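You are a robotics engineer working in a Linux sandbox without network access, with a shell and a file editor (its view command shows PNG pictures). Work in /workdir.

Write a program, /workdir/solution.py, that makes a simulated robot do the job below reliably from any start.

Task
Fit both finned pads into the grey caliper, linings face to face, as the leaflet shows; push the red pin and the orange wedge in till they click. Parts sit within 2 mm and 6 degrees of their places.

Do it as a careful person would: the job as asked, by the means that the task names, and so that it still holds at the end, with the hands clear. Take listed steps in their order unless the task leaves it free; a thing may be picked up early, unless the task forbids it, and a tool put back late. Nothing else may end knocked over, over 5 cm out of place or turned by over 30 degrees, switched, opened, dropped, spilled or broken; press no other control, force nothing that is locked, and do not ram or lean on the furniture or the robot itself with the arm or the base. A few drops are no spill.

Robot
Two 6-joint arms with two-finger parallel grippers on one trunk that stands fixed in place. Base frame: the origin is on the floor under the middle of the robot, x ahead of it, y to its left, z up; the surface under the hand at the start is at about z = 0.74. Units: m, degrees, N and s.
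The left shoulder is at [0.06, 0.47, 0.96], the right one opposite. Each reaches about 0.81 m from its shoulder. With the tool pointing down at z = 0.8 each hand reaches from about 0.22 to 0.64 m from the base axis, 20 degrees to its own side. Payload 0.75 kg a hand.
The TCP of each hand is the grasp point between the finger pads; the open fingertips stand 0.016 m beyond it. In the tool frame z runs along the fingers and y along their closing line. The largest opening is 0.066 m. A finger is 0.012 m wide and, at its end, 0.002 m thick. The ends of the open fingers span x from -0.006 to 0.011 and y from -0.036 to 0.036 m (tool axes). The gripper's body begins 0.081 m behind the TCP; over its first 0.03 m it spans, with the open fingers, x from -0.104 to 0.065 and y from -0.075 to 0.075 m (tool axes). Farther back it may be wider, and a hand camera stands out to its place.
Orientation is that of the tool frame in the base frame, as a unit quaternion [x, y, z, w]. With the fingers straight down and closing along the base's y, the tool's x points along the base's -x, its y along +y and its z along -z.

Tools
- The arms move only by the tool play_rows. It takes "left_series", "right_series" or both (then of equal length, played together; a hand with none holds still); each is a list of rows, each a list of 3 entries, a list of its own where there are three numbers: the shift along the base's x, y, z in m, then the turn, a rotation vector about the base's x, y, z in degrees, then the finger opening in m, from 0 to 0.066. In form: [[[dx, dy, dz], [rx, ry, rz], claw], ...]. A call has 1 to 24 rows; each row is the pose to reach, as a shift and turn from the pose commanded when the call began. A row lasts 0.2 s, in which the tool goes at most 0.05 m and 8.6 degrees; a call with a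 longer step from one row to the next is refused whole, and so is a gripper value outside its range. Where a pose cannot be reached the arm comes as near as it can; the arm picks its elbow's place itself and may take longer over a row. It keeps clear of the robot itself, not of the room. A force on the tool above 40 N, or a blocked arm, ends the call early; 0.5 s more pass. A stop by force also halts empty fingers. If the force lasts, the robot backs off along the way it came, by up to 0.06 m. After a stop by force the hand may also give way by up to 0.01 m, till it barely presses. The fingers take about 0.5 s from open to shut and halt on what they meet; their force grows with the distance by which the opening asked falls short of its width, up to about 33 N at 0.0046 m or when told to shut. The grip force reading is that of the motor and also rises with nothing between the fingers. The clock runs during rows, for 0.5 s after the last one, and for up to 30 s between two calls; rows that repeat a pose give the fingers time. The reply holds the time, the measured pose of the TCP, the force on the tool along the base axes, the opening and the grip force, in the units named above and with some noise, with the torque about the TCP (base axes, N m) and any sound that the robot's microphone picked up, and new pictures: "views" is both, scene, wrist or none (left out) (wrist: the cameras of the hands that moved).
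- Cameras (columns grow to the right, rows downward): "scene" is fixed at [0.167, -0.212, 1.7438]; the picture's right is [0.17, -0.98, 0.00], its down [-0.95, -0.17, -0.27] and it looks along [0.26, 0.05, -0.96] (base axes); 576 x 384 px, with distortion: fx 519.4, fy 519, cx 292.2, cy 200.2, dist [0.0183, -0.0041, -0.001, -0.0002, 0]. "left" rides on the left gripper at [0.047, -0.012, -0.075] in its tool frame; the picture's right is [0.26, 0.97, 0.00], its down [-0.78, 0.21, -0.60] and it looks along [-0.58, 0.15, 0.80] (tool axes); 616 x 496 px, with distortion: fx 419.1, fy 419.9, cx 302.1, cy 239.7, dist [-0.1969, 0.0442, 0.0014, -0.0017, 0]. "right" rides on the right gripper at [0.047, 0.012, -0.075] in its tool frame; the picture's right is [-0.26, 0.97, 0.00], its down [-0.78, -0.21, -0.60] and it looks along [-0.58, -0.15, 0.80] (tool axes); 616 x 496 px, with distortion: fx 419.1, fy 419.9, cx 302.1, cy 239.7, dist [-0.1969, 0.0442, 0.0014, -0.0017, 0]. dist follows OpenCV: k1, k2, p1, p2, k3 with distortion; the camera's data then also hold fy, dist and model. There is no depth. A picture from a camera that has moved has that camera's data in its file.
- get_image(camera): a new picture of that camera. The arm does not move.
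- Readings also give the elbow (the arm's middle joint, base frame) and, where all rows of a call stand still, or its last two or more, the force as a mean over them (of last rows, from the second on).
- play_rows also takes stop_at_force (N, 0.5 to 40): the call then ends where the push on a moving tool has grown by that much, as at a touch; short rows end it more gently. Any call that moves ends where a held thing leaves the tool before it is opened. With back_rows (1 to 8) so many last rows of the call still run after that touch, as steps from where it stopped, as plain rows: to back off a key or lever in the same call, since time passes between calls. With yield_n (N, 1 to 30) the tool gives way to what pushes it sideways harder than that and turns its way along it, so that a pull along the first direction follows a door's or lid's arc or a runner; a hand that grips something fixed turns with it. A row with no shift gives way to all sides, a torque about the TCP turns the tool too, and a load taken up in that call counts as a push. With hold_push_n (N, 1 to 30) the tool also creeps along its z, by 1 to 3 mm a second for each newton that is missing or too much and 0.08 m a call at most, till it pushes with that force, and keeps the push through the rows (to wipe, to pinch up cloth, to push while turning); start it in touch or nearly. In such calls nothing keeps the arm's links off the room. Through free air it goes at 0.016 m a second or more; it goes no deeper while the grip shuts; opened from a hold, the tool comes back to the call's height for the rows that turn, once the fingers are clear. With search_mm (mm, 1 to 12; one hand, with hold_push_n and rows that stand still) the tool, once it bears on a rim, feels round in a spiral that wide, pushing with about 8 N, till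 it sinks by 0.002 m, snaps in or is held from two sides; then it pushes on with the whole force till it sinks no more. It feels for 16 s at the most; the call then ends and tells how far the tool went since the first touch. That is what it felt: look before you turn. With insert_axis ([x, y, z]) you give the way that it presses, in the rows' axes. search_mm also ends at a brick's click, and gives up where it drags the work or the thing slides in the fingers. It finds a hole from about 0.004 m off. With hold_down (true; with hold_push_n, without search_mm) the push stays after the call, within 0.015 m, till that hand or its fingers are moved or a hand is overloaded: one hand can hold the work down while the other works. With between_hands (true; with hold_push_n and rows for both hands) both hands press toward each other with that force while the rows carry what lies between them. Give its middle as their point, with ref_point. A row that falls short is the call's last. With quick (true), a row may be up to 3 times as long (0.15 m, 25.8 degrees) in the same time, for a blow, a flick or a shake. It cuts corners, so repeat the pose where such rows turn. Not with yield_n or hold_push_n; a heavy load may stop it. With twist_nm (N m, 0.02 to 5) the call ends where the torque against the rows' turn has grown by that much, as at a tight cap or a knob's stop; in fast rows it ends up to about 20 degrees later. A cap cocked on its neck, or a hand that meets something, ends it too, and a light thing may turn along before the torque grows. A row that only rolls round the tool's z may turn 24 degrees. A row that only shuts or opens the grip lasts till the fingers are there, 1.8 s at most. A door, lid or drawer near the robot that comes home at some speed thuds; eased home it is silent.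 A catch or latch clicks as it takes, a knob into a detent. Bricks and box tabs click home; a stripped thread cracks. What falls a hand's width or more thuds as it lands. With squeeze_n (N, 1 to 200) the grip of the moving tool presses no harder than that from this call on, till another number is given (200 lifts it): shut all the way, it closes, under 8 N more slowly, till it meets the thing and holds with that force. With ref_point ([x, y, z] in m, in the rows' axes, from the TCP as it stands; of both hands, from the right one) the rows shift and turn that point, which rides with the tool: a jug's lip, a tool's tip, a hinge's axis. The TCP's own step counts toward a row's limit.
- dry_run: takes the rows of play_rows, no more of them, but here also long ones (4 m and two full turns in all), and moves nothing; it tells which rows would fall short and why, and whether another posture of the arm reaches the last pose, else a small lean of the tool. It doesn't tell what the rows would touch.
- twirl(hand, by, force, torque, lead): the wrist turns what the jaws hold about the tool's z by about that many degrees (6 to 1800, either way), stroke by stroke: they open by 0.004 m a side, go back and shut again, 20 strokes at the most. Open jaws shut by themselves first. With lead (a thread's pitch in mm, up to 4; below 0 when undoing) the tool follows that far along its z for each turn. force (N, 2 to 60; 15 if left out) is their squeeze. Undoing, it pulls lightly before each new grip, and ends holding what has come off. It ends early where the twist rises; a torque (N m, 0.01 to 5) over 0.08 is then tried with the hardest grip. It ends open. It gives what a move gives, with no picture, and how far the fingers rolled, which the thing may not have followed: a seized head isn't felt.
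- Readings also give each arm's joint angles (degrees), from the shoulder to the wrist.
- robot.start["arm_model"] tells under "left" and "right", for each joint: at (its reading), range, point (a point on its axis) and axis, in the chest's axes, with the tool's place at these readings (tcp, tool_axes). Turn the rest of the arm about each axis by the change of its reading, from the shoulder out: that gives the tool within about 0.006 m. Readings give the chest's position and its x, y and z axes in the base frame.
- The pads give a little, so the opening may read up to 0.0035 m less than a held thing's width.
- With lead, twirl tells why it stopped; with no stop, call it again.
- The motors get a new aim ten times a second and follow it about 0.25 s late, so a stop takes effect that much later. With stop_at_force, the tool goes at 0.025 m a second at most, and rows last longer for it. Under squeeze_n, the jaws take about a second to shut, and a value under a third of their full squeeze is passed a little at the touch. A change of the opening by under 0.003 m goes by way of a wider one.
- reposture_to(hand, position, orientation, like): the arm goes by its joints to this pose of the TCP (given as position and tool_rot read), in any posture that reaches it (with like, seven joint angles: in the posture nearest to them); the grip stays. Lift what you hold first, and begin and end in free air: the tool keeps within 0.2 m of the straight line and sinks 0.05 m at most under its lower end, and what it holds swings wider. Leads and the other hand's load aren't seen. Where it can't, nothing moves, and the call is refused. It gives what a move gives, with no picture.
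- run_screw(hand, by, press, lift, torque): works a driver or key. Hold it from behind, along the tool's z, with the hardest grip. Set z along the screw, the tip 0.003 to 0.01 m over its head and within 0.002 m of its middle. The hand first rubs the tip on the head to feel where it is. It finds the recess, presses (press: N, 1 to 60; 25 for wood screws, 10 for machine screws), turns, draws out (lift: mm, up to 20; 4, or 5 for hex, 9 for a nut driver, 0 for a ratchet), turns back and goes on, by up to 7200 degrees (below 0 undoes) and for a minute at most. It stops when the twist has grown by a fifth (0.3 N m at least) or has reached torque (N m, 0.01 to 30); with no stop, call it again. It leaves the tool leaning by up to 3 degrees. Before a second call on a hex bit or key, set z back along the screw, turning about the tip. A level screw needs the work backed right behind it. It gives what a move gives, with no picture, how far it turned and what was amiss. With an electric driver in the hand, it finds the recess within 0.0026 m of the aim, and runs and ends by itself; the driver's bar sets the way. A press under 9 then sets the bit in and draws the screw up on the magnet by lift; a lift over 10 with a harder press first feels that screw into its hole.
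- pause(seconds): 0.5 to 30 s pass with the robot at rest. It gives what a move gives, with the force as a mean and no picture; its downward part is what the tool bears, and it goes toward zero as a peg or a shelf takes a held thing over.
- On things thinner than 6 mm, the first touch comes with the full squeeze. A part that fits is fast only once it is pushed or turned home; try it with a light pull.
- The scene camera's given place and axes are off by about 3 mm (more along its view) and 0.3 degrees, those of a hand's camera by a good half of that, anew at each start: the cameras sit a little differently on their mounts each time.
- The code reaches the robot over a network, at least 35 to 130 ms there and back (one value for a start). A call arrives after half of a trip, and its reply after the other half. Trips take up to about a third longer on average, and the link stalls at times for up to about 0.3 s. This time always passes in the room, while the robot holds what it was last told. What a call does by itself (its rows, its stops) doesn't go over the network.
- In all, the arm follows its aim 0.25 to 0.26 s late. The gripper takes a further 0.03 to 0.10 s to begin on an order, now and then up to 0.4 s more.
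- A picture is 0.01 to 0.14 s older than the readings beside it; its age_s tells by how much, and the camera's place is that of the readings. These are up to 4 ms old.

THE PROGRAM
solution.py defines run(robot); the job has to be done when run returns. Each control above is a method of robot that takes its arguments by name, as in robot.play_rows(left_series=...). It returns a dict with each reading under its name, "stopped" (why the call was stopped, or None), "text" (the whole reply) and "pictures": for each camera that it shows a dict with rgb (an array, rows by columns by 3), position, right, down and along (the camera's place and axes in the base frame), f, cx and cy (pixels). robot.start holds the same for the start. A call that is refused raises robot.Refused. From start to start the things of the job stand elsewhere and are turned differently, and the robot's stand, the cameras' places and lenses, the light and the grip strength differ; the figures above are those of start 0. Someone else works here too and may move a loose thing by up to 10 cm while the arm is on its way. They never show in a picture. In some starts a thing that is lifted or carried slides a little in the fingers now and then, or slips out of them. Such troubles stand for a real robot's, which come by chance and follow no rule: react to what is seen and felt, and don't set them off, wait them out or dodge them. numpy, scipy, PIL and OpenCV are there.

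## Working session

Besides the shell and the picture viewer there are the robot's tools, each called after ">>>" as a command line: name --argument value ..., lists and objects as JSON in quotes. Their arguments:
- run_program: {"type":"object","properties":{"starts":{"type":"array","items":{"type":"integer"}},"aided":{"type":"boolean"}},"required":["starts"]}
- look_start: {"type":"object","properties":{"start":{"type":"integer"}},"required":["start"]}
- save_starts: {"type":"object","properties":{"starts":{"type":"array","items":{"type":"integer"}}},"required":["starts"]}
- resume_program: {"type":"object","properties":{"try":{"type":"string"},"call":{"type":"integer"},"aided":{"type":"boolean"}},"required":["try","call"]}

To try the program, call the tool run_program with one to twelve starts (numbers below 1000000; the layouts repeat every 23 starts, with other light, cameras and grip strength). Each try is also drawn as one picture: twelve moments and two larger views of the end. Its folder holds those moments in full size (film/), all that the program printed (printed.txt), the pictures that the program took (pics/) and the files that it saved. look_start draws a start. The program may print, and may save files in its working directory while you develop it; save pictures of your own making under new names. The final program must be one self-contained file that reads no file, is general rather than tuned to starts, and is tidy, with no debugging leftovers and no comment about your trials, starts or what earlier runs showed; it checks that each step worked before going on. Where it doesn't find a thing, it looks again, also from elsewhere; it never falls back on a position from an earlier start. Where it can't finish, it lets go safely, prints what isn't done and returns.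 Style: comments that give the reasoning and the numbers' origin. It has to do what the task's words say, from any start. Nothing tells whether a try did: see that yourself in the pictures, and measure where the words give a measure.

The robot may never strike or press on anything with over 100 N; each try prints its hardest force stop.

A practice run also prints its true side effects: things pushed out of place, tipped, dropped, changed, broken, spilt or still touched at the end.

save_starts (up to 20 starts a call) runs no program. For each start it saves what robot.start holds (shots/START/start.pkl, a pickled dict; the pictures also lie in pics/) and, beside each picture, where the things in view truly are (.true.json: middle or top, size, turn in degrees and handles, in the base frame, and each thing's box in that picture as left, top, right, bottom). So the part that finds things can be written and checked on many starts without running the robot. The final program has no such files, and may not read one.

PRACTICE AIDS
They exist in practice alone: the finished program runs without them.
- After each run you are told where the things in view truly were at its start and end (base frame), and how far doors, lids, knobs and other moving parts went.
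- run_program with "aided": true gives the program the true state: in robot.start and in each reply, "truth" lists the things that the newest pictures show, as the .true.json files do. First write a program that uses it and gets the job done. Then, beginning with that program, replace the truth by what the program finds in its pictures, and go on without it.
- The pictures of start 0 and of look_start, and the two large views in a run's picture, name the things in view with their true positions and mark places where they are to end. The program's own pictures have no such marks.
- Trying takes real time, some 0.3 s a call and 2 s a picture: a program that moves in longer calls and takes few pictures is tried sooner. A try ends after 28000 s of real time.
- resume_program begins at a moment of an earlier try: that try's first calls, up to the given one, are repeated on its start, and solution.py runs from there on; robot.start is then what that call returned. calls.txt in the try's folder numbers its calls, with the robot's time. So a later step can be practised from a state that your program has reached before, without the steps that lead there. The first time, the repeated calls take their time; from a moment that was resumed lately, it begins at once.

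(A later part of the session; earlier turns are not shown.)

```bash
cd /workdir && cat src/30_view.py src/40_belief.py
```

```text
# ---------------------------------------------------------------- seeing


class View:
    """One picture with its lens, its pose in the room and what blocks its sight."""

    def __init__(self, picture):
        rgb = balanced(np.asarray(picture["rgb"], np.float32))
        self.K = np.array([[picture["f"], 0, picture["cx"]],
                           [0, picture.get("fy", picture["f"]), picture["cy"]], [0, 0, 1]])
        self.dist = np.array(picture.get("dist", np.zeros(5)), float)
        u, _, vt = np.linalg.svd(np.array([picture[k] for k in ("right", "down", "along")]).T)
        self.at = pose(u @ vt, 1000 * np.asarray(picture["position"]))
        self.free = np.zeros(rgb.shape[:2], np.uint8)
        self.free[3:-3, 3:-3] = 1
        self.screens = []  # the other hand, as shapes and poses
        self.sought = {}  # what earlier searches found in it
        # Grain from the median step between neighbours: most of a picture is smooth.
        steps = np.abs(np.diff(rgb.mean(2)[::3], axis=1))
        self.grain = 0.6 + float(np.mean(steps[steps <= np.percentile(steps, 80)]))
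        self.smooth = cv2.GaussianBlur(rgb, (0, 0), 0.6)

    def pixels(self, points):
        """Pixels of points given in the camera's axes."""
        depth = np.maximum(points[:, 2], 1.0)
        x, y = np.clip(points[:, 0] / depth, -1.6, 1.6), np.clip(points[:, 1] / depth, -1.6, 1.6)
        k1, k2, p1, p2, k3 = self.dist
        r = x * x + y * y
        bend = 1 + r * (k1 + r * (k2 + r * k3))
        bent = np.c_[x * bend + 2 * p1 * x * y + p2 * (r + 2 * x * x),
                     y * bend + p1 * (r + 2 * y * y) + 2 * p2 * x * y]
        return bent * np.diag(self.K)[:2] + self.K[:2, 2]

    def project(self, points):
        return self.pixels(place(inv(self.at), np.atleast_2d(points)))

    def rays(self, pixels):
        flat = cv2.undistortPointsIter(np.asarray(pixels, float).reshape(-1, 1, 2), self.K, self.dist,
                                       None, None, (cv2.TERM_CRITERIA_COUNT, 20, 0))[:, 0]
        return np.c_[flat, np.ones(len(flat))] @ self.at[:3, :3].T

    def on_level(self, pixels, z):
        rays = self.rays(pixels)
        return self.at[:3, 3] + rays * ((z - self.at[2, 3]) / np.minimum(rays[:, 2:], -1e-3))

    def block(self, solids, T, margin):
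        """Leave out what these solids, at pose T, cover, and so many pixels round it."""
        cover = np.zeros_like(self.free)
        for points, _ in solids:
            cv2.fillConvexPoly(cover, cv2.convexHull(self.project(place(T, points)).round().astype(np.int32)), 1)
        self.free[cv2.dilate(cover, cv2.getStructuringElement(cv2.MORPH_ELLIPSE, (2 * margin + 1,) * 2)) > 0] = 0

    def edge_maps(self):
        """For each tone and 16 outward directions: how clear an edge lies near, at half size."""
        small = cv2.GaussianBlur(self.smooth, (0, 0), 0.8)[::2, ::2]
        light = np.log(small.mean(2) + 30)
        slopes = [np.dstack([cv2.Sobel(image, cv2.CV_32F, *order) for order in ((1, 0), (0, 1))]) / 4
                  for image in (light, 2.5 * warmth(small))]
        maps = np.zeros((5, 16, *light.shape), np.float32)
        for k in range(16):
            for tone, slope, sign in ((DARK, slopes[0], 1), (WARM, slopes[1], -1)):
                size = np.linalg.norm(slope, axis=2) + 1e-6
                facing = np.clip(sign * slope @ rz(22.5 * k)[:2, 0] / size, 0, 1) ** 8
                clear = (facing * size / (size + 0.15) * self.free[::2, ::2]).astype(np.float32)
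                maps[tone, k] = cv2.GaussianBlur(cv2.dilate(clear, np.ones((2, 2))), (0, 0), 0.7)
        maps[BRIGHT] = np.roll(maps[DARK], 8, 0)
        maps[PLAIN] = maps[GREY] = np.max([maps[DARK], maps[BRIGHT], maps[WARM], np.roll(maps[WARM], 8, 0)], 0)
        # Print and clutter answer to every direction, which says nothing about a shape.
        for family in maps:
            family -= cv2.GaussianBlur(family.mean(0), (0, 0), 3)
        return np.array([np.rint(120 * family).astype(np.int8) for family in maps])  # spares memory

    def way_to_warm(self):
        """How many pixels each pixel lies from a warm one."""
        return cv2.distanceTransform(np.uint8(warmth(self.smooth) < 0.13), cv2.DIST_L2, 3)

    @staticmethod
    def read(image, pixels):
        u, v = np.round(pixels).astype(int).T
        return image[np.clip(v, 0, len(image) - 1), np.clip(u, 0, image.shape[1] - 1)]

    def is_free(self, pixels):
        return self.read(self.free, pixels) > 0

    def colours(self, pixels):
        pixels = np.asarray(pixels, np.float32)
        grid = pixels.reshape(len(pixels), -1, 2)
        found = cv2.remap(self.smooth, grid[..., 0], grid[..., 1], cv2.INTER_CUBIC,
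                          borderMode=cv2.BORDER_REPLICATE)
        return np.maximum(found, 0).reshape(*pixels.shape[:-1], 3)


def balanced(rgb):
    """The picture without its colour cast: bench and paper, its commonest pale colour, are neutral."""
    lit = rgb[::4, ::4].reshape(-1, 3)
    lit = np.log(lit[(lit.min(1) > 50) & (lit.max(1) < 250)])
    tints, cast = lit - lit[:, 1:2], np.zeros(3)
    for width in (0.15, 0.1, 0.07, 0.05):
        near = np.exp(-0.5 * np.sum((tints - cast) ** 2, 1) / width ** 2)
        cast = near @ tints / (near.sum() + 20)
    return rgb * np.exp(-np.clip(cast, -0.15, 0.15)).astype(np.float32)


def warmth(rgb):
    return (rgb[..., 0] - 0.6 * rgb[..., 1] - 0.4 * rgb[..., 2]) / (rgb[..., 0] + 25)


class Outline:
    """Where a view should show the edges of a shape at pose T; a sketch has few marks, blocked or not."""

    def __init__(self, view, shape, T, others=(), sketch=False):
        self.view = view
        eye = view.at[:3, 3]
        index, rim = shape.edges_seen(place(inv(T), eye), 110 if sketch else 2000)
        points = place(T, shape.points[index])
        pixels = view.project(points)
        run = view.project(place(T, shape.points[index] + 0.1 * shape.along[index])) - pixels
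        scale = view.K[0, 0] / np.maximum(np.linalg.norm(points - eye, axis=1), 1)
        keep = (sketch | view.is_free(pixels)) & (np.linalg.norm(run, axis=1) > 0.025 * scale)
        for other, at in [] if sketch else [*others, *view.screens]:
            keep[keep] = ~other.hides(place(inv(at), points[keep]), place(inv(at), eye))
        self.index, self.points, self.pixels = index[keep], points[keep], pixels[keep]
        self.run = unit(run[keep])
        outward, slit = ((shape.n1 + shape.n2)[self.index] @ T[:3, :3].T), shape.slit[self.index] @ T[:3, :3].T
        # A slit that is looked into aslant is darker than its brinks.
        sight = unit(eye - self.points)
        brink = slit.any(1) & (np.sum((outward - slit) * sight, 1) > 0)
        outward[brink] = slit[brink]
        across = self.run[:, ::-1] * [1, -1]
        side = np.sum((view.project(self.points + 0.05 * outward) - self.pixels) * across, 1)
        self.across = across * np.where(side < 0, -1, 1)[:, None]
        self.tone = np.where(rim[keep] & ~brink, shape.tone[self.index], PLAIN)
        self.tone[brink & (np.abs(np.sum(slit * sight, 1)) > 0.2)] = BRIGHT
        # Foreshortened edges crowd their marks, which then count for less.
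        weight = np.minimum(np.linalg.norm(run, axis=1) * 10 / scale, 1)
        self.weight, self.hidden = weight[keep], float(weight[~keep].sum())
        self.origin = T[:3, 3]

    def slopes(self):
        """Pixels that each mark moves across its edge for each entry of a nudge."""
        push = np.stack([np.sum((self.view.project(self.points + 0.1 * axis) - self.pixels)
                                * self.across, 1) * 10 for axis in (X, Y, Z)], 1)
        return np.c_[push, np.radians(np.cross(self.points - self.origin, push))]

    def edges_near(self, reach, count=4):
        """Offsets across the outline (pixels) and clarity (0..1) of the picture's edges."""
        steps = np.arange(-reach - 2, reach + 2.1, 0.5)
        grid = (self.pixels[:, None, None] + self.across[:, None, None] * steps[:, None, None]
                + self.run[:, None, None] * np.array([-1.5, 0, 1.5])[:, None])
        strip = self.view.colours(grid)
        line = strip.mean(2)
        inner, outer = line[:, :-3], line[:, 3:]
        step = np.sqrt(np.mean((outer - inner) ** 2, 2))
        slant = np.sqrt(np.mean((strip[:, :, 2] - strip[:, :, 0]) ** 2, 2))
        slant = (slant[:, 1:-2] + slant[:, 2:-1]) / 2
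        clear = np.maximum(step - 0.6 * slant - 0.5 * self.view.grain, 0)
        clear = clear / (clear + 1.5 * self.view.grain + 0.025 * (inner + outer).mean(2))
        lighter, warmer, tone = inner.sum(2) > outer.sum(2), warmth(inner) > warmth(outer), self.tone[:, None]
        clear[((tone == DARK) & lighter) | ((tone == BRIGHT) & ~lighter) | ((tone == WARM) & ~warmer)] *= 0.2
        before, peak, after = step[:, :-2], step[:, 1:-1], step[:, 2:]
        clear = clear[:, 1:-1] * ((peak > before) & (peak >= after))
        top = np.clip(0.5 * (after - before) / np.maximum(2 * peak - before - after, 1e-6), -0.5, 0.5)
        offsets = steps[2:-3] + 0.25 + 0.5 * top
        best = np.argsort(-clear, axis=1)[:, :count]
        return np.take_along_axis(offsets, best, 1), np.take_along_axis(clear, best, 1)

    def support(self, slack=0.8):
        """How well each mark lies on an edge of the picture, 0..1."""
        if not len(self.index):
            return np.zeros(0)
        offsets, clear = self.edges_near(2)
        return (clear * np.exp(-0.5 * (offsets / slack) ** 2)).max(1)


def paint(view, shape, T, others):
    """How far the faces in sight are warm where they should be and nowhere else, 0..1."""
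    wanted = np.isin(shape.spot_tone, (WARM, GREY, DARK))
    points, tones, eye = place(T, shape.spots[wanted]), shape.spot_tone[wanted], view.at[:3, 3]
    seen = view.is_free(view.project(points))
    for other, at in [(shape, T), *others, *view.screens]:
        seen[seen] = ~other.hides(place(inv(at), points[seen]), place(inv(at), eye))
    if not seen.any():
        return 0.0
    warm = np.clip((warmth(view.colours(view.project(points[seen]))) - 0.12) / 0.1, 0, 1)
    right = np.where(tones[seen] == WARM, warm, 1 - warm)
    facing = np.sum(shape.spot_normal[wanted][seen] @ T[:3, :3].T * unit(eye - points[seen]), 1) ** 2
    shares = [facing * (tones[seen] == tone) for tone in set(tones)]
    worst = min((share @ right + 3) / (share.sum() + 4) for share in shares)
    # Blur spoils up to a quarter of the spots, those near edges.
    return float(min(worst / 0.75, 1))


class Fit:
    """A shape's pose, drawn from a guess onto the edges in a view.

    Each mark is shared among the edges near it, and the tolerance shrinks from the reach
    (pixels) to half a pixel, so that clutter lets go as the true edges take hold."""

    def __init__(self, view, shape, guess, doubt, reach=6, others=(), start=None):
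        T = guess if start is None else start
        self.firm = self.prior = np.linalg.inv(doubt)
        for span in [r for r in (16, 10, 6) if r <= reach] + [3, 2]:
            outline = Outline(view, shape, T, others)
            if not len(outline.index):
                break
            J, (offsets, clear) = outline.slopes(), outline.edges_near(span)
            step, drift = np.zeros(6), gap(T, guess)
            for slack in np.geomspace(span / 2, max(span / 5, 0.5), 8):
                miss = offsets - (J @ step)[:, None]
                share = clear ** 2 * np.exp(-0.5 * (miss / slack) ** 2)
                share *= outline.weight[:, None] / (share.sum(1, keepdims=True) + 0.15)
                # Neighbouring marks err alike: about four of them make one measurement.
                trust = 0.25 / slack ** 2
                self.firm = self.prior + trust * (J.T * share.sum(1)) @ J
                step = np.linalg.solve(self.firm, trust * J.T @ (share * offsets).sum(1) - self.prior @ drift)
            T = nudged(T, step)
        outline = Outline(view, shape, T, others)
        support = float(outline.support() @ outline.weight)
        self.view, self.at, self.count = view, T, float(outline.weight.sum())
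        self.score = paint(view, shape, T, others) * support / (self.count + 5)
        # Between rival poses, one that shows little of the shape proves little.
        self.merit = self.score * self.count / (self.count + 0.3 * outline.hidden + 5)


def fits_near(view, shape, guess, doubt, others, starts=()):
    """Fits begun at the guess and, where it is vague, to both sides of it."""
    outline = Outline(view, shape, guess, others)
    if len(outline.index) < 15:
        return []
    root = np.linalg.cholesky(doubt)
    _, sways, ways = np.linalg.svd(outline.slopes() @ root / np.sqrt(len(outline.index)), full_matrices=False)
    starts = [guess, *starts] + [nudged(guess, sign * root @ way) for way in ways[sways > 4] for sign in (0.8, -0.8)]
    fits = [Fit(view, shape, guess, doubt, 1.5 * norm(sways) + 2, others, start) for start in starts]
    # Clutter within a long reach can drag a fit away from a guess that was right.
    return fits + [Fit(view, shape, guess, doubt, reach, others) for reach in (3, 6) if norm(sways) > reach]


def seek(view, shape, stances, low, high, count):
    """The likeliest poses of a shape that stands in one of the stances, anywhere in an area."""
    maps, tile, found = view.edge_maps, 50, []
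    pitch = 2.5 * (view.at[2, 3] - BENCH) / view.K[0, 0]
    grid = np.array(list(itertools.product(np.arange(-tile / 2, tile / 2, pitch) + pitch / 2, repeat=2)), np.float32)
    # Only places near something warm come into question, except for the caliper, which is all but grey.
    leash = np.inf if shape is CALIPER else 8 + min(map(norm, shape.spots[shape.spot_tone == WARM] - shape.middle))
    level = BENCH + place(stances[0], shape.middle)[2]
    for spot in itertools.product(*[np.arange(a + tile / 2, b + tile / 2, tile) for a, b in zip(low, high)]):
        middles = view.project(np.c_[grid + spot, np.full(len(grid), level)])
        steps = grid[view.is_free(middles) & (view.read(view.way_to_warm, middles) * pitch / 2.5 < leash)]
        if not len(steps):
            continue
        for stance in stances:
            T = shift([*spot, BENCH]) @ stance
            outline = Outline(view, shape, T, sketch=True)
            points, pixels, across = outline.points, outline.pixels, outline.across
            drift = np.stack([view.project(points + axis) - pixels for axis in (X, Y)]).astype(np.float32)
            u, v = (np.clip((pixels[:, k] + steps @ drift[..., k]) / 2 + 1, 0, maps.shape[3 - k] - 1).astype(int)
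                    for k in (0, 1))
            way = np.round(np.arctan2(across[:, 1], across[:, 0]) * 8 / np.pi).astype(int) % 16
            weight = outline.weight * np.where(outline.tone == PLAIN, 1, 2)
            scores = maps[outline.tone, way, v, u] @ weight / weight.sum()
            found.append((scores.max(), shift([*steps[scores.argmax()], 0]) @ T))
    best = []
    for score, T in sorted(found, key=lambda item: -item[0]):
        if len(best) == count:
            break
        if all(np.abs(place(T - other, shape.corners)).max() > 12 for _, other in best):
            best.append((score, T))
    return best


# ---------------------------------------------------------------- what is known, and how well


class Unknown:
    """Six numbers of the filter: a pose, or one value for each joint."""

    def __init__(self, value, first):
        self.value, self.rows = value, slice(first, first + 6)

    def moved(self, step):
        return nudged(self.value, step) if self.value.ndim == 2 else self.value + step


class Belief:
    """One Kalman filter over the arms' errors and the things' poses.

    Every picture of a thing that stands still thus also calibrates the arm that took it."""

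    def __init__(self):
        self.unknowns, self.doubt = [], np.zeros((0, 0))

    def add(self, value, doubt):
        self.unknowns.append(Unknown(value, len(self.doubt)))
        self.doubt = block_diag(self.doubt, doubt)
        return self.unknowns[-1]

    def loosen(self, unknown, doubt):
        self.doubt[unknown.rows, unknown.rows] += doubt

    def reset(self, unknown, value):
        unknown.value = value
        self.doubt[unknown.rows] = self.doubt[:, unknown.rows] = 0

    def expect(self, function, unknowns):
        """A pose that depends on these unknowns, and its slopes by all numbers of the filter."""
        value, slopes = function(), np.zeros((6, len(self.doubt)))
        for unknown in unknowns:
            kept = unknown.value
            for k, step in enumerate(0.01 * np.eye(6)):
                unknown.value = unknown.moved(step)
                slopes[:, unknown.rows.start + k] = gap(function(), value) / 0.01
                unknown.value = kept
        return value, slopes

    def learn(self, function, unknowns, fit, floor):
        """Take in what a fit adds to its prior. Repeated, since first errors reach ten degrees."""
        noise = np.linalg.inv(fit.firm - fit.prior + 1e-5 * np.eye(6))
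        held_back = noise @ fit.prior @ gap(fit.at, function())
        values, step = [unknown.value for unknown in self.unknowns], np.zeros(len(self.doubt))
        for _ in range(3):
            expected, slopes = self.expect(function, unknowns)
            total = slopes @ self.doubt @ slopes.T + floor + noise
            gain = np.linalg.solve(total, slopes @ self.doubt).T
            step = gain @ (gap(fit.at, expected) + held_back + slopes @ step)
            for unknown, value in zip(self.unknowns, values):
                unknown.value = value
                unknown.value = unknown.moved(step[unknown.rows])
        self.doubt -= gain @ total @ gain.T
        self.doubt = (self.doubt + self.doubt.T) / 2
```

```bash
cd /workdir && cat src/65_cell.py src/68_search.py
```

```text
# ---------------------------------------------------------------- getting about


def ranked(options, extra):
    """The feasible (cost, ...) options, best first; extra(...) adds the costs that are slow to reckon."""
    heap = sorted((cost, k, False) for k, (cost, *_) in enumerate(options))
    while heap and heap[0][0] < np.inf:
        cost, k, complete = heapq.heappop(heap)
        if complete:
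            yield cost, *options[k][1:]
        else:
            heapq.heappush(heap, (cost + extra(*options[k][1:]), k, True))


def cheapest(options, extra):
    """The best option, empty if there is none, and its cost."""
    cost, *best = next(ranked(options, extra), [np.inf])
    return best, cost


class Cell(Sight):
    """Both arms among the things: takes pictures, and moves one arm at a time without touching."""

    def __init__(self, robot):
        super().__init__(Belief())
        self.sounds = []  # a catch snaps or clicks as it takes, and pops as it lets go
        self.arms = right, left = [Arm(robot, name, self.belief, self.sounds) for name in ("right", "left")]
        right.other, left.other = left, right
        self.errand = None  # the arm that was last sent somewhere, and its posture there

    @contextlib.contextmanager
    def trying(self):
        """Report a trouble and go on; the next try then prefers another posture."""
        self.errand = None
        try:
            yield
        except Trouble as trouble:
            print(f"Trouble: {trouble}.")
            if self.errand:
                self.errand[0].failed.append(self.errand[1])

    def obstacles(self, but=None):
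        """Shapes and poses of all that stands in the way, the bench first."""
        things = [(t.shape, t.at) for t in self.things if t.known and t is not but and t.holder not in self.arms]
        return [(shape, self.caliper.at) for shape in SURROUNDINGS if self.caliper.known] + things

    def load(self, arm):
        return next((part for part in self.parts if part.holder is arm), None)

    @staticmethod
    def room(T, opening, obstacles, enough, load=None):
        """How near a hand at T comes to anything, up to enough; its body keeps 5 mm more."""
        for shape, at in hand_bodies(T, opening) + ([(load.shape, T @ load.unknown.value)] if load else []):
            spare = 5 * (shape is HAND)
            for other, there in obstacles:
                enough = apart(shape, at, other, there, enough + spare) - spare
                if enough < 0:
                    return enough
        return enough

    def travel(self, arm, goal):
        """Go to a posture, directly or round what is in the way. An idle other arm parks first."""
        other = arm.other
        if goal is not arm.parked and not self.load(other) and np.abs(other.q - other.parked).max() > 8:
            self.travel(other, other.parked)
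        self.errand = arm, goal
        route = self.route(arm, goal)
        if not route:
            raise Trouble(f"there is no free way for the {arm.name} arm")
        arm.follow([np.array(b) for a, b in zip(route, route[1:]) if a != b] or [goal])

    def route(self, arm, goal):
        """Postures from the present one to the goal: out of the one place, across, and into the other."""
        obstacles, load = self.obstacles() + arm.other.bodies, self.load(arm)

        def room(q):
            return self.room(arm.tool(q), max(arm.width, arm.opening), obstacles, 20, load)

        def height(q):
            return place(arm.tool(q), [TIPS, *HAND.corners])[:, 2].min() - BENCH

        def shortfall(q):
            """The arm cuts corners and sags by some mm, and loose things, up to 67 mm tall, may have
            been moved: only near its ends should a way be tight or low."""
            gone = arm.tool(q)[:3, 3] - ends
            far, aside, free = np.linalg.norm(gone, axis=1), np.linalg.norm(gone[:, :2], axis=1), room(q)
            refused = far.min() > 25 and not (allowed(q) and hands_clear(arm.tool(q), arm.other.at))
            if refused or free < min(6, *(tightest + far / 20)):
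                return np.inf
            return max(min(20, *(tightest + far / 5)) - free, (min(75, *(lowest + aside / 2)) - height(q)) / 4, 0)

        @functools.cache
        def risk(a, b):
            way, worst = between(np.array(a), np.array(b), 15, 8), 0
            for q in way[::3] + way[1::3] + way[2::3]:
                if worst < np.inf:
                    worst = max(worst, shortfall(q))
            return worst

        def risks(*route):
            legs = list(zip(route, route[1:]))
            outer = risk(*legs[0]) + risk(*legs[-1])
            return outer if outer == np.inf else 20 * (outer + sum(risk(*leg) for leg in legs[1:-1]))

        def exits(q):
            T = arm.tool(q)
            steps = [up * Z for up in (40, 90, 150)]
            steps += [70 * way + up * Z for way in (-T[:3, 2], -X, Y, -Y) for up in (20, 90)]
            return [tuple(q)] + [tuple(arm.nearest(shift(step) @ T)) for step in steps]

        ends = np.array([arm.tool(q)[:3, 3] for q in (arm.q, goal)])
        tightest, lowest = np.transpose([(min(room(q), 10) - 1, height(q) - 10) for q in (arm.q, goal)])
        routes = [(tuple(arm.q), out, *via, back, tuple(goal))
                  for out, via, back in itertools.product(exits(arm.q), ([], [tuple(arm.parked)]), exits(goal))]
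        return cheapest([(sum(map(norm, np.diff(route, axis=0))), *route) for route in routes], risks)[0]

    def look(self, arm, q):
        arm.opening = WIDE
        self.travel(arm, q)
        return arm.take_up(arm.picture())

    def look_at(self, thing, distance, arms, earlier=(), side=None, busy=()):
        """A picture that shows much of a thing: from that side, or from above but unlike earlier ones.

        The other hand is about to work at the busy poses."""
        point, spots, options = thing.middle, place(thing.at, thing.shape.points[::10]), []
        faces = unit(1 / (thing.shape.high - thing.shape.low))  # how large it looks along its three axes
        tilts = [np.eye(3)] + [turn(tilt * rz(way) @ X) for tilt in (18, 36, 52, 66, 78) for way in range(0, 360, 20)]
        for arm, tilt, roll, back in itertools.product(arms, tilts, range(0, 360, 30), (0, 35, 75) if busy else (0,)):
            # The point is to lie 12 degrees above the picture's middle, clear of the fingers.
            camera = pose(tilt @ rz(roll) @ rx(180), point) @ pose(rx(-12), -(distance + back) * Z)
            q = arm.solve(camera @ inv(arm.mount))
            if q is not None:
                edge_on = 6 * max(0.5 - np.abs(tilt[:, 2] @ thing.at[:3, :3]) @ faces, 0)
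                aside = angle(tilt[:, 2], Z) / 40 + edge_on if side is None else (angle(tilt[:, 2], side) / 20) ** 2
                alike = sum(max(0, 45 - angle(tilt[:, 2], view.at[:3, 3] - point)) / 15
                            + max(0, 90 - norm(q - view.q)) / 45 for view in earlier)
                options.append((arm.strain(q) / 2 + aside + norm(q - arm.q) / 200 + alike + back / 35, arm, q))

        def hindrance(arm, q):
            hand = arm.other.bodies if busy else []
            if not all(hands_clear(arm.tool(q), T) for T in busy) or self.room(arm.tool(q), WIDE, self.obstacles() + hand, 25) < 25:
                return np.inf
            eye = arm.camera(q)[:3, 3]
            return 6 * np.any([shape.hides(place(inv(at), spots), place(inv(at), eye))
                               for shape, at in [(SURROUNDINGS[0], self.caliper.at)] + self.others(thing) + hand], 0).mean()

        best, _ = cheapest(options, hindrance)
        if not best:
            raise Trouble(f"no hand gets a view of the {thing.name}")
        return self.look(*best)

    def see_fixtures(self, view, near):
        """Learn from the caliper and the boards near a point; a board that should show and doesn't is lost."""
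        for fixture, reach in ((self.caliper, 170), (self.pin_board, 110), (self.pad_board, 110)):
            outline = Outline(view, fixture.shape, fixture.at, self.others(fixture))
            if fixture.known and norm(fixture.middle - near) < reach and outline.weight.sum() > 0.35 * outline.hidden:
                if fixture is self.caliper:
                    self.see(view, fixture)
                else:
                    fixture.loosen((0.5, 0.5, 0), (0, 0, 0.3))
                    fixture.lost = not self.see(view, fixture)

    def watch(self, arm, thing, view=None):
        """A picture from where the hand is; learns from what stands near, and then from the thing."""
        view = view or arm.take_up(arm.picture())
        self.see_fixtures(view, thing.middle)
        fit = self.see(view, thing)
        if not fit and thing.holder in self.arms:  # it may have slid or swung far in the fingers
            thing.loosen((3, 0.5, 3), (10, 3, 3), thing.grip.point)
            fit = self.see(view, thing, [thing.holder.at @ inv(thing.grip.tool)])
        return fit
# ---------------------------------------------------------------- finding things


class Search(Cell):
    """Looks over the bench for the caliper, the boards and the loose parts."""

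    def __init__(self, robot):
        super().__init__(robot)
        self.rounds = 0
        self.empty = []  # spots at which a close look showed nothing

    def overviews(self, arm):
        """Postures that show the bench's whole depth on an arm's side from 360 mm, each round others."""
        x, dy, slant = [(420, 0, 14), (450, -40, 24), (385, 35, 6)][self.rounds % 3]
        for y in np.add((290, 170, 50) if arm.side > 0 else (-230, -130, -30), dy):
            across = rx(-arm.side * max(230 - arm.side * y, 0) / 13)  # spares the elbow its full stretch
            camera = pose(across @ ry(-slant) @ rz(90) @ rx(180), [x, y, BENCH]) @ shift(-360 * Z)
            yield arm.nearest(camera @ inv(arm.mount))

    def survey(self):
        """Look over the bench with both hands and find all that isn't fitted yet."""
        views = []
        for arm in self.arms:
            arm.opening, own = WIDE, []
            for q in self.overviews(arm):
                self.travel(arm, q)
                own.append(arm.picture())
            if not self.caliper.known:
                arm.find_mount(own)
            views += [arm.take_up(view) for view in own]
        self.rounds += 1
        loose = [thing for thing in (*self.boards, self.wedge, self.pin, *self.pads) if not thing.holder]
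        if not self.caliper.known:
            views += self.calibrate(views)
        elif not all(thing.known for thing in loose):
            views += self.round_caliper((250, 250))
        for view in views:
            view.at = view.arm.camera(view.q)
        self.find_leaflet(views[:6])
        for thing in loose:
            thing.known = False
        for thing in loose:
            if thing in self.boards:
                self.find_board(thing, views[:6])
            elif not self.find_on_board(thing, views):
                self.find_loose(thing, views)

    def calibrate(self, views):
        """Find the caliper and let both arms learn their errors from it."""
        fits = [fit for view in views for fit in self.candidates(view, self.caliper, (380, -220), (580, 230))[:1]]
        fits = sorted([fit for fit in fits if fit.merit > self.SURE], key=lambda fit: -fit.merit)
        if not fits:
            raise Trouble("the caliper is not to be seen")
        seen = [(fit.view, inv(fit.view.at) @ fit.at) for fit in fits]
        # It is bolted flat to the bench, which gives the arms their level and height.
        T = fits[0].at
        self.caliper.put(pose(rz(heading(T[:, 0])), [*T[:2, 3], BENCH]), (25, 25, 1.5), (0.15, 0.15, 6), pivot=0 * Z)
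        for view, T in seen:
            self.see(view, self.caliper, [view.arm.camera(view.q) @ T])
        return self.round_caliper((330, 270, 270))

    def round_caliper(self, distances):
        """Pictures of the caliper from all sides, which also show what lies in its shadow."""
        views, spot = [], self.caliper.at[:2, 3]
        for arm, distance in itertools.product(self.arms[::-1], distances):
            view = self.look_at(self.caliper, distance, [arm], [view for view in views if view.arm is arm])
            views.append(view)
            if not self.see(view, self.caliper):
                self.see(view, self.caliper, [fit.at for fit in self.candidates(view, self.caliper, spot - 75, spot + 75)])
        return views

    def anywhere(self, thing, views):
        """Fits of a thing between the bench's edge, the leaflet and the neighbouring jobs."""
        spot = self.caliper.at[:2, 3]
        return [fit for view in views for fit in self.candidates(view, thing, spot - [250, 340], spot + [150, 360])]

    def find_board(self, board, views):
        fit = max(self.anywhere(board, views), key=lambda fit: fit.merit)
        board.put(pose(rz(heading(fit.at[:, 0])), [*fit.at[:2, 3], BENCH]), (4, 4, 0.3), (0.2, 0.2, 2))
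        board.known = bool(self.see(fit.view, board))

    def find_on_board(self, part, views):
        """Whether the pin lies on the two rests of its board, or the wedge stands in its holder."""
        homes = {PIN: ([-35, -21, 26], (2, 2, 0.5), 2), WEDGE: ([35, 0, 12], 0.7, (3, 2, 2))}
        if part.shape in homes and self.pin_board.known:
            spot, *doubts = homes[part.shape]
            home = self.pin_board.at @ shift(spot)
            part.put(home, *doubts)
            views = sorted(views, key=lambda view: -Outline(view, part.shape, home, self.others(part)).weight.sum())
            seen = self.weight(part, home) > 0.5 and any(self.see(view, part) for view in views[:3])
            part.known = seen and norm(gap(part.at, home)) < 10  # any farther off, it is the wood that was seen
        return part.known

    def weight(self, part, T):
        return 0.6 ** sum(norm(place(T, part.shape.middle) - spot) < 15 for spot in self.empty)

    def find_loose(self, part, views):
        """Its likeliest place on the bench or on top of the caliper; a close look has the last word."""
        spot = self.caliper.at[:2, 3]
        fits = self.anywhere(part, views)
        fits += [fit for view in views[6:] for fit in self.candidates(view, part, spot - 25, spot + 25, 102)]
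        taken = [other.middle for other in self.parts if other.known and other.shape is part.shape]
        fits = [fit for fit in fits if all(norm((place(fit.at, part.shape.middle) - spot)[:2]) > 18 for spot in taken)]
        fit = max(fits, key=lambda fit: fit.merit * self.weight(part, fit.at))
        if fit.merit > self.SURE / 2:
            part.put(self.resting(part, fit), (2, 2, 0.7), 8)

    def inspect(self, part):
        """Two close pictures from different sides; of the poses that either suggests, both must agree on one."""
        views, spot, height = [], part.middle[:2], 102 * (part.middle[2] > BENCH + 70)
        for _ in range(2):
            views.append(self.look_at(part, 190, self.arms, views))
            self.see_fixtures(views[-1], part.middle)
        guesses = [part.at] + [self.resting(part, fit) for view in views
                               for fit in self.candidates(view, part, spot - 25, spot + 25, height)[:3]]
        rated = []
        for T in guesses:
            first = Fit(views[0], part.shape, T, part.doubt(T, 2, 4), 6, self.others(part))
            doubt = 4 * np.linalg.inv(first.firm) + spread(1, 0.5)
            second = Fit(views[1], part.shape, first.at, doubt, 6, self.others(part))
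            rated.append(((first.merit + second.merit) / 2, second.at))
        merit, T = max(rated, key=lambda item: item[0])
        if merit < 0.8 * self.SURE:
            self.empty.append(part.middle)
            part.known = False
            return False
        part.put(T, 1.5, 3)
        for view in views:
            self.see(view, part)
        return True
```

```bash
cd /workdir && cat src/70_hands.py src/20_parts.py; cat dev/resee.py dev/lib.py
```

```text
# ---------------------------------------------------------------- taking and laying down

STAND_OFF = 40  # from so far back along the fingers the camera has a part in full view


def leaning(lean):
    """Tool axes that close along x and lean from straight down towards y, the camera uppermost."""
    return rx(-lean) @ rz(-90 if lean > 0 else 90) @ rx(180)


class Grip:
    """The tool's axes in a part's, round a point of the part that the tips pass by one of the depths.

    A skew about the tool's x helps to get at a part, but the fingers may then square it up."""

    def __init__(self, point, width, axes, skew, depths, cost):
        self.point, self.width, self.depths, self.cost = np.array(point, float), width, depths, cost
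        self.square, self.tool = (pose(axes @ rx(a), point) @ shift(depths[0] * Z - TIPS) for a in (0, skew))

    def at(self, depth):
        return self.tool @ shift((depth - self.depths[0]) * Z)


# A pad is fitted by the ends of its fins and the wedge by the edges of its tab: both then hang in
# the camera's sight between the fingers. The pin is held by its head.
FITTING_GRIPS = {
    PAD: [Grip((0, -3.3, 33.2), 28, leaning(side * lean), skew, (2.6, 1.3, 0),
               ((lean - 60) / 30) ** 2 + abs(skew) / 4)
          for side in (1, -1) for lean in range(20, 101, 8) for skew in (0, 6, -6, 11, -11)],
    PIN: [Grip((0, 4, 0), 8, ry(roll) @ leaning(-lean) @ rz(180), 0, (1.5, 0.3, -0.8),
               ((lean - 38) / 15) ** 2 + (roll / 25) ** 2)
          for lean in range(10, 53, 7) for roll in (0, 15, -15, 30, -30)],
    WEDGE: [Grip((0, 0, 47), 27.6, leaning(side * lean), skew, (3, 1, -0.7),
                 ((lean - 45) / 20) ** 2 + abs(skew) / 5)
            for side in (1, -1) for lean in range(10, 91, 8) for skew in (0, 6, -6, 11, -11, 16, -16)],
}

# Grips that only serve to get a part out of a tight spot: at any lean, with the camera on either
# side, and a pad also by the ends of its plate or from end to end.
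LEANS = [(lean, skew, flip) for lean in range(-60, 61, 10) for skew in (0, 8, -8, 15, -15) for flip in (0, 180)]


def any_way(point, width, uprights, depths, cost):
    """Grips from all round each of the part's turns that stand for upright."""
    return [Grip(point, width, upright @ leaning(lean) @ rz(flip), skew, depths,
                 cost + (lean / 40) ** 2 + (skew * width / 250) ** 2 + abs(skew) / 15)
            for upright in uprights for lean, skew, flip in LEANS]


RESCUE_GRIPS = {
    PAD: any_way((0, -3.3, 33.2), 28, (rx(-76), rx(96)), (2.6, 1.3, 0), 0)
    + any_way((0, 0, 9), 36, (rx(-76), rx(96)), (3, 2, 1), 2)
    + any_way((0, -3.3, 20), 39.5, (rx(-76) @ rz(90), rx(96) @ rz(90)), (2.4, 1.7, 1), 2),
    PIN: any_way((0, 4.5, 0), 8, [np.eye(3)], (2, 0.6, -0.8), 0),
    WEDGE: any_way((0, 0, 47), 27.6, (rx(-90), rx(0), rx(90)), (3, 1, -0.7), 0),
}

# The tilts at which a part may be let go over the bench, and at which it then lies. Stood on its
# edge, a pad topples from about 12 degrees on: so it can be turned over for the other arm.
WAYS_DOWN = {PAD: ((76, 76), (-96, -96), (-22, -96), (22, 76)), PIN: ((-3, -3),), WEDGE: ((88.5, 88.5), (-88.5, -88.5))}


class Hands(Search):
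    """Takes the small parts and lays them down."""

    @staticmethod
    def reach_cost(arm, T, grip):
        """The strain of taking a part that lies at T."""
        cost = arm.cost(T @ grip.tool) if T[2] @ grip.tool[:, 2] < -0.3 else np.inf
        return cost if cost == np.inf else max(cost, arm.cost(T @ grip.tool @ shift(-STAND_OFF * Z)))

    def way_in(self, part, T, grip, spare=0.5):
        """The depth and opening at which the fingers best get round a part at T, and how tight that is."""
        bench, *rest = self.obstacles(part)

        def tightness(depth, opening):
            tool, room = T @ grip.at(depth), 5
            low = self.room(tool, opening, [bench], 0.5)
            if low < spare:
                return np.inf
            for back, width in ((0, opening), (0, grip.width), (8, opening), (22, opening), (STAND_OFF, opening)):
                room = self.room(tool @ shift(-back * Z), width, rest, room)
                if room < spare:
                    return np.inf
            return 3 / max(room, 0.5) - 0.6 + 10 * (0.5 - min(room, low))

        return cheapest([((grip.depths[0] - depth) / 2.5 + (5.5 - play) / 2, depth, grip.width + 2 * play)
                         for depth in grip.depths for play in (5.5, 2.5)], tightness)

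    def take(self, part, arm, grip):
        """Close in on a part, looking twice on the way, and grip it."""
        arm.opening = max(grip.width + 11, 45)
        self.travel(arm, arm.nearest(part.at @ grip.tool @ shift(-STAND_OFF * Z)))
        part.loosen((1, 1, 0.2), 1)
        for back in (12, 0):
            part.known = bool(self.watch(arm, part))
            if not part.known:
                raise Trouble(f"the {part.name} is no longer where it was")
            if back and any(board.lost for board in self.boards):
                raise Trouble("a board is no longer where it was")
            way, _ = self.way_in(part, part.at, grip, spare=0)
            if not way:
                raise Trouble(f"there is no room for the fingers at the {part.name}")
            depth, arm.opening = way
            arm.settle(part.at @ grip.at(depth - back), 1 + back / 8)
        arm.grip(0)
        # The fingers centre it and square it up, but it may turn about their closing line.
        part.put(part.at, 0.8, (6 if part is self.pin else 3, 2, 2), arm, grip.point)
        part.grip = grip
        self.check_hold(arm)

    def check_hold(self, arm):
        """The fingers' pads give by up to 3.5 mm; any narrower, and they hold nothing."""
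        part = self.load(arm)
        if part and not part.grip.width - 4.5 < arm.width < part.grip.width + 4:
            part.holder, part.known = None, False
            raise Trouble(f"the {arm.name} hand does not hold the {part.name}")

    def openness(self, part, spots):
        """How far spots on the bench are from all but this part, and how handy they are for both arms."""
        _, *rest = self.obstacles(part)
        points = np.c_[spots[:, :2], np.full(len(spots), BENCH + 3)]
        free = np.min([shape.distance(place(inv(at), points)) for shape, at in rest], axis=0)
        free[spots[:, 0] < self.caliper.at[0, 3] - 210] = 0  # within 45 mm of the bench's edge
        return free, 5 * np.minimum(free, 50) - np.hypot(spots[:, 0] - 300, 1.5 * spots[:, 1])

    def free_places(self, part, poses=None):
        """Its stances, or these poses, at spots on the bench before the robot that are clear of everything."""
        spots = box(np.arange(self.caliper.at[0, 3] - 205, 500, 20), range(-240, 241, 20), [BENCH])
        (free, handy), chosen = self.openness(part, spots), []
        for k in np.argsort(-handy):
            if free[k] > 0.5 * part.shape.size + 10 and all(norm(spots[k] - other) > 35 for other in chosen):
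                chosen.append(spots[k])
        poses = poses or part.stances[::len(part.stances) // 30]
        return [shift(spot) @ T for spot in chosen[:12] for T in poses]

    def drop(self, part, T, tool, width):
        """From how high above T the fingers, at this pose in the part's axes, can let it go."""
        obstacles = self.obstacles(part)
        for height in (0.5, 2, 3.5, 5):
            at = shift(height * Z) @ T @ tool
            if self.room(at, width + 8, obstacles[:1], 1) > 0.5:
                free = all(self.room(at @ shift(-back * Z), width + 8, obstacles[1:], 4) > 3 for back in (0, 30))
                return height if free else np.inf
        return np.inf

    def lay_down(self, arm, wish=None):
        """Lay what the hand holds on the bench, as near to the wished pose as its hold allows."""
        part = self.load(arm)
        self.watch(arm, part)
        tool, lying = inv(part.unknown.value), self.free_places(part) + ([] if wish is None else [wish])
        wish = part.at if wish is None else wish
        # Where the hand can't turn it flat, it is stood on the bench as it hangs.
        for places in (lying, self.free_places(part, grounded(part.shape, [part.at[:3, :3]], range(0, 360, 30)))):
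            best, _ = cheapest([(arm.cost(T @ tool) + norm(gap(T, wish)) / 10, T) for T in places],
                               lambda T: self.drop(part, T, tool, arm.width))
            if best:
                break
        else:
            raise Trouble(f"there is nowhere to lay the {part.name} down")
        goal = shift(self.drop(part, best[0], tool, arm.width) * Z) @ best[0] @ tool
        self.travel(arm, arm.nearest(shift(25 * Z) @ goal))
        self.check_hold(arm)
        arm.settle(shift(6 * Z) @ goal, 2)
        arm.glide(goal, 2, force=0 * Z)
        part.put(best[0], 2, 4)
        self.let_go(arm)

    def slides(self, part):
        """Steps by which a part can slide into the open: the cost, the step, and where the tips begin."""
        _, *rest = self.obstacles(part)
        steps = np.array([length * rz(way) @ X for length in (25, 60, 100) for way in range(0, 360, 15)])
        rim = (place(part.at, part.shape.probes) - part.middle) * [1, 1, 0]

        def room(step):
            return min(apart(part.shape, shift(step) @ part.at, *other, 3) for other in rest)

        least = room(0 * X) - 1
        for step, free, handy in zip(steps, *self.openness(part, part.middle + steps)):
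            if free > 0 and all(room(t * step) > least for t in np.linspace(0.1, 1, 10)):
                way, aside = unit(step), np.cross(Z, unit(step))
                # Pushed off its middle it mostly turns, which may also be enough.
                for share in (0, 0.7, -0.7):
                    off = share * np.abs(rim @ aside).max()
                    met = rim[np.abs(rim @ aside - off) < 7]
                    yield 0.5 + 6 * abs(share) - handy / 40, step, ((met @ way).min(initial=20) - 7) * way + off * aside
                # The tips also catch in the groove between a pad's lining and its fins.
                if part in self.pads and abs(part.at[:3, 2] @ way) > 0.7:
                    yield -handy / 40, step, 0 * way

    def plan_slide(self, parts):
        """The part to slide, the arm, the tool's pose at the beginning and its step."""
        options = []
        for part in parts:
            slides = list(self.slides(part))
            for arm, yaw, lean, roll in itertools.product(self.arms, range(0, 360, 20), (15, 35, 50, 65), range(0, 360, 45)):
                T = pose(rz(yaw) @ leaning(lean) @ rz(roll), part.middle + 3 * Z) @ shift(-TIPS)
                cost = arm.cost(T) + lean / 30
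                options += [(cost + more, part, arm, shift(start) @ T, step + 7 * unit(step))
                            for more, step, start in slides if cost < np.inf]

        def hindrance(part, arm, T, step):
            tools, rest = [shift(t * step) @ T for t in np.linspace(0, 1, 8)], self.obstacles(part)[1:]
            cost = arm.cost(tools[0]) + arm.cost(tools[-1])
            return cost if cost < np.inf and all(self.room(at, 0, rest, 3) > 2 for at in tools) else np.inf

        return cheapest(options, hindrance)[0]

    def slide(self, parts):
        """Sweep a part that no grip gets round over the bench, with the shut fingertips."""
        plan = self.plan_slide([part for part in parts if part.middle[2] < BENCH + 22])
        if not plan:
            raise Trouble(f"no hand can take the {parts[0].name} as it lies")
        part, arm, T, step = plan
        arm.opening = 0
        self.travel(arm, arm.nearest(shift(25 * Z) @ T))
        for _ in range(4):
            T = shift(-self.room(T, 0, self.obstacles(), 5) * Z) @ T
        arm.settle(shift(4 * Z) @ T, 1.5)
        arm.glide(T, 2, -3 * Z)
        part.put(shift(0.75 * step) @ part.at, 10, 15)  # it lags behind the tips
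        arm.glide(shift(step) @ T, 4, -3 * Z)
        self.let_go(arm)

    @staticmethod
    def let_go(arm):
        """Open by 4 mm a side and draw the fingers back along themselves."""
        arm.grip(min(arm.width + 9, WIDE))
        arm.follow(arm.line(arm.at @ shift(-30 * Z), 5, arm.nearest), force=0 * Z)
# ---------------------------------------------------------------- the parts
# All sizes are measured off the parts in close pictures.


def caliper_solids():
    """Origin on the bench under the slot, x along the slot, the pin's bushing towards -y."""
    solids = [(prism(2, rounded(65, 35, 8.3), (1.5, 7.5)), DARK),
              (box((-44.5, 44.5), (-9.6, 9.6), (7.5, 45.5)), PLAIN),
              (box((-18.4, 18.4), (-6.5, 6.5), (71.5, 73.5)), PLAIN),
              (prism(1, circle(0, 97, 4.5), (-20, -23)), PLAIN)]
    solids += [(prism(2, circle(x, y, 4.65, 12), (7.5, 10.6)), BRIGHT) for x in (-54, 54) for y in (-24, 24)]
    end = [prism(2, circle(37, 0, 7.6, 12), (45.5, 74.6)),  # post
           prism(2, np.vstack([circle(37, 0, 9.2), [(26, 9), (26, -9)]]), (74.6, 82.3)),  # ear
           prism(2, circle(37, 0, 4.25, 12), (82.3, 88)),  # bolt
           mirrored([(18.4, 20, 101.5), (18.4, 20, 71.5), (22, 17, 101.5), (27, 15, 93.5), (27, 15, 71.5)], 1),
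           mirrored([(18.4, 2, 101.5), (16, 2, 101.5), (18.4, 3.35, 99.4), (14.6, 3.35, 99.4),
                     (18.4, 3.35, 71.5), (14.6, 3.35, 71.5)], 1),  # rib between the two pockets
           prism(1, circle(23.7, 79.5, 3, 12), (-12, -19.5))]  # screw
    wall = prism(0, [(6.5, 101.5), (20, 101.5), (20, 71.5), (5.7, 71.5), (5.7, 99.5)], (-18.4, 18.4))
    cap = prism(1, circle(0, 81.6, 9.5, 24), (20, 22.3))
    for side in (1, -1):
        solids += [(points * [side, 1, 1], PLAIN) for points in end]
        solids += [(wall * [1, side, 1], PLAIN), (cap * [1, side, 1], WARM)]
    return solids


def holder_solids(x, y, half_length, half_width):
    """Four wooden walls, 5 thick, round an upright slot."""
    walls = [box((-half_length - 5, half_length + 5), (half_width, half_width + 5), (11.5, 24.2)),
             box((half_length, half_length + 5), (-half_width, half_width), (11.5, 24.2))]
    return [(wall * [side, side, 1] + [x, y, 0], PLAIN) for wall in walls for side in (1, -1)]


def finger_solids(opening):
    """Both fingers in the tool's axes. Their inner faces lean 5.6 degrees, so the tips grip."""
    sections = [((-1.75, 8.25), (-0.05, 1.6), 16.4), ((-20.2, 18.2), (5.05, 25), -35), ((-23.75, 20.15), (6.05, 25), -45)]
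    blade = np.vstack([box(xs, ys, (z,)) for xs, ys, z in sections])
    heel = prism(1, np.vstack([circle(16, -51.3, 11.7), [(-23.75, -45), (-28, -55), (-22, -63)]]), (6, 25))
    return [((points + [0, opening / 2, 0]) * [1, side, 1], DARK) for points in (blade, heel) for side in (1, -1)]


CALIPER = Shape(caliper_solids(), 1.5)

# Origin in the middle of the lower edge, x across, y towards the lining, z up to the fins.
PAD = Shape([(prism(1, mirrored([(16, 0), (18, 3), (18, 13.9), (14.1, 17.2)]), (-0.75, 0.75)), WARM),
             (box((-9, 9), (-0.75, 0.75), (17.2, 27.65)), WARM),
             (np.vstack([box((-14.1, 14.1), (0.75,), (0.1, 15.2)), box((-13.2, 13.2), (3.2,), (1.9, 14.6))]), GREY),
             (prism(1, circle(0, 21.6, 2.06, 12), (-0.85, 0.85)), PLAIN),
             (box((-14, 14), (-1.4, 0.85), (27.65, 39)), DARK)]
            + [(box((x - 1, x + 1), (-7.8, -1.4), (27.65, 39)), DARK) for x in np.linspace(-13, 13, 7)], 1.0)

# Origin at the back of the head, y towards the point.
PIN = Shape([(prism(1, circle(0, 0, 3.9), (0, 8.8)), WARM),
             (np.vstack([prism(1, circle(0, 0, 1.35, 12), (8.8, 47.8)), [0, 50, 0]]), GREY)], 0.8)

# Origin between the tips of the fork, x across, z up to the tab.
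WEDGE = Shape([(box((-12, -1.9), (-1.35, 1.35), (0, 20.5)), WARM),
               (box((1.9, 12), (-1.35, 1.35), (0, 20.5)), WARM),
               (box((-12, 12), (-1.35, 1.35), (20.5, 23)), WARM),
               (prism(1, mirrored([(18, 22.3), (18, 26), (13.1, 38.3)]), (-1.35, 1.35)), WARM),
               (prism(1, rounded(13.6, 8.05, 4.1) + [0, 46.35], (-2.5, 2.5)), WARM)], 1.0)

PAD_BOARD = Shape([(prism(2, rounded(39.8, 54.7, 6), (1.3, 11.5)), WARM)]
                  + holder_solids(0, -23.7, 18.7, 2.3) + holder_solids(0, 26.2, 18.7, 2.3), 2.5)

PIN_BOARD = Shape([(prism(2, rounded(64.7, 54.7, 6), (1.3, 11.5)), WARM)] + holder_solids(34.8, 0, 12.4, 1.5)
                  + [(prism(1, [(-35, 11.5), (-35, 24.8), (x, 28.6), (x, 11.5)], (y - 2, y + 2)), PLAIN)
                     for x in (-41, -29) for y in (-8.4, 20)], 2.5)

# The leaflet's card leans back; origin in the middle of its foot.
LEAFLET = Shape([(prism(1, [(0, 0), (186, 265), (193, 265), (193, 0)], (-210, 210)), BRIGHT)], 15)

# In the caliper's axes, what only has to be kept clear of: the bench, the caliper's bleed nipple
# and hose fitting, and the room that the neighbouring jobs take up on both sides.
SURROUNDINGS = [Shape([(box((-260, 600), (-900, 900), (-40, 0)), PLAIN)], 200),
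                Shape([(box((21, 45), (9, 27), (85, 112.5)), PLAIN)], 2.5),
                Shape([(box((-200, 400), (-900, -275), (0, 32)), PLAIN),
                       (box((-200, 400), (-900, -430), (0, 80)), PLAIN),
                       (box((-5, 400), (-900, -300), (0, 80)), PLAIN),
                       (box((-160, 400), (315, 900), (0, 50)), PLAIN),
                       (box((40, 400), (310, 900), (0, 170)), PLAIN)], 100)]

TIPS = np.array([3.25, 0, 16.4])  # the middle of the fingertips in the tool's axes
FINGER = Shape(finger_solids(0)[::2], 2.0)
# Rail, camera, body, motor and wrist, in the tool's axes.
HAND = Shape([(box((-31, 31), (-75, 75), (-111, -70)), PLAIN), (box((31, 65), (-25, 25), (-111, -66)), PLAIN),
              (box((-32, 32), (-32, 32), (-160, -111)), PLAIN), (box((-104, -31), (-27, 27), (-145, -88)), PLAIN),
              (box((-45, 45), (-45, 45), (-240, -160)), PLAIN)], 10)


def grounded(shape, turns, yaws):
    """Poses in which a shape, so turned and then yawed, touches level ground with its middle over the origin."""
    turns = [rz(yaw) @ R for R in turns for yaw in yaws]
    return [pose(R, [*-(R @ shape.middle)[:2], -(shape.corners @ R[2]).min()]) for R in turns]


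def stances(shape, tilts, yaws):
    return grounded(shape, map(rx, tilts), yaws)
# repeats logged sees with the present code; lists those that now end elsewhere
from lib import *
def one(a):
    r,s=a; o=[]; L=runlog(r,s); t0=time.time()
    for i,e in enumerate(L['sees']):
        if e['thing']<4: continue
        j,v,t=see_of(r,s,i); M=shift(t.shape.middle); T0=t.at; f=j.see(v,t)
        g=gap(t.at@M,e['at']@M); sc=f.score if f else 0
        if norm(g[:3])>.7 or norm(g[3:])>2 or abs(sc-e['score'])>.06: o.append(f"{s}:{i} {t.name} {'held' if e['held'] else ''} {e['score']:.2f}->{sc:.2f} old {gap(e['at']@M,T0@M).round(1)} new {gap(t.at@M,T0@M).round(1)}")
    return '\n'.join(o)
if __name__=='__main__':
    import multiprocessing as mp
    for r in mp.Pool(2).imap(one,[(int(a),int(d.split('start')[1])) for a in sys.argv[1:] for d in glob.glob(f'runs/{int(a):03d}_*')]):
        if r: print(r)
import os; os.environ['OMP_NUM_THREADS']=os.environ['OPENBLAS_NUM_THREADS']='1'
import sys,pickle,glob,time,json; sys.path.insert(0,'.')
for f in sorted(glob.glob('src/*.py')): exec(compile(open(f).read(),f,'exec'))
from plot import grid,panel
View.rgb = property(lambda s: s.smooth)
exec(open('dev/draw.py').read())
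np.set_printoptions(precision=2,suppress=True,linewidth=190)
STARTS=[1,2,3,4,5,6,9,10,11,12,16,18]
def log(s,r='010'): return pickle.load(open(f'runs/{r}_start{s}/log.pkl','rb'))
_s=open('dev/ref2.py').read(); exec(_s[_s.index('def refine2'):_s.index('STARTS=')])
SHAPES=[CALIPER,LEAFLET,PIN_BOARD,PAD_BOARD,PAD,PAD,PIN,WEDGE]
@functools.lru_cache(4)
def runlog(r,s): return pickle.load(open(f'runs/{r:03d}_start{s}/log.pkl','rb'))
def view_of(r,s,e):
    p=dict(runlog(r,s)['log'][e['n']][2]['pictures'][e['arm']]); p['rgb']=cv2.imdecode(p['rgb'],1)
    v=View(p); v.at=e['cam']; v.block(finger_solids(e['width']),e['tool'],4); v.n=e['n']
    return v,[(SHAPES[i],T) for i,T in enumerate(e['all']) if T is not None and i!=e['thing']]
def out(ims,cols=6):
    os.system('rm -f v/*.png'); grid(ims,cols,'v/a.png')
def job_of(r,s,pre):
    class R: start=runlog(r,s)['log'][0][2]
    j=Job(R); hs=[None,j.caliper,*j.arms]; j.belief.doubt=pre['doubt'].copy()
    for u,v in zip(j.belief.unknowns,pre['values']): u.value=v
    for t,(k,h,g) in zip(j.things,pre['things']):
        t.known,t.holder=k,hs[h]
        if g: t.grip=Grip.__new__(Grip); vars(t.grip).update(g)
    for a,d in zip(j.arms,pre['arms']): vars(a).update(d)
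    return j
def see_of(r,s,i):
    e=runlog(r,s)['sees'][i]; j=job_of(r,s,e['pre']); v,_=view_of(r,s,e); v.arm=j.arms[e['arm']=='left']; v.q=e['q']; v.width=e['width']
    v.screens=list(zip((FINGER,FINGER,HAND),e['screens'])); return j,v,j.things[e['thing']]
```

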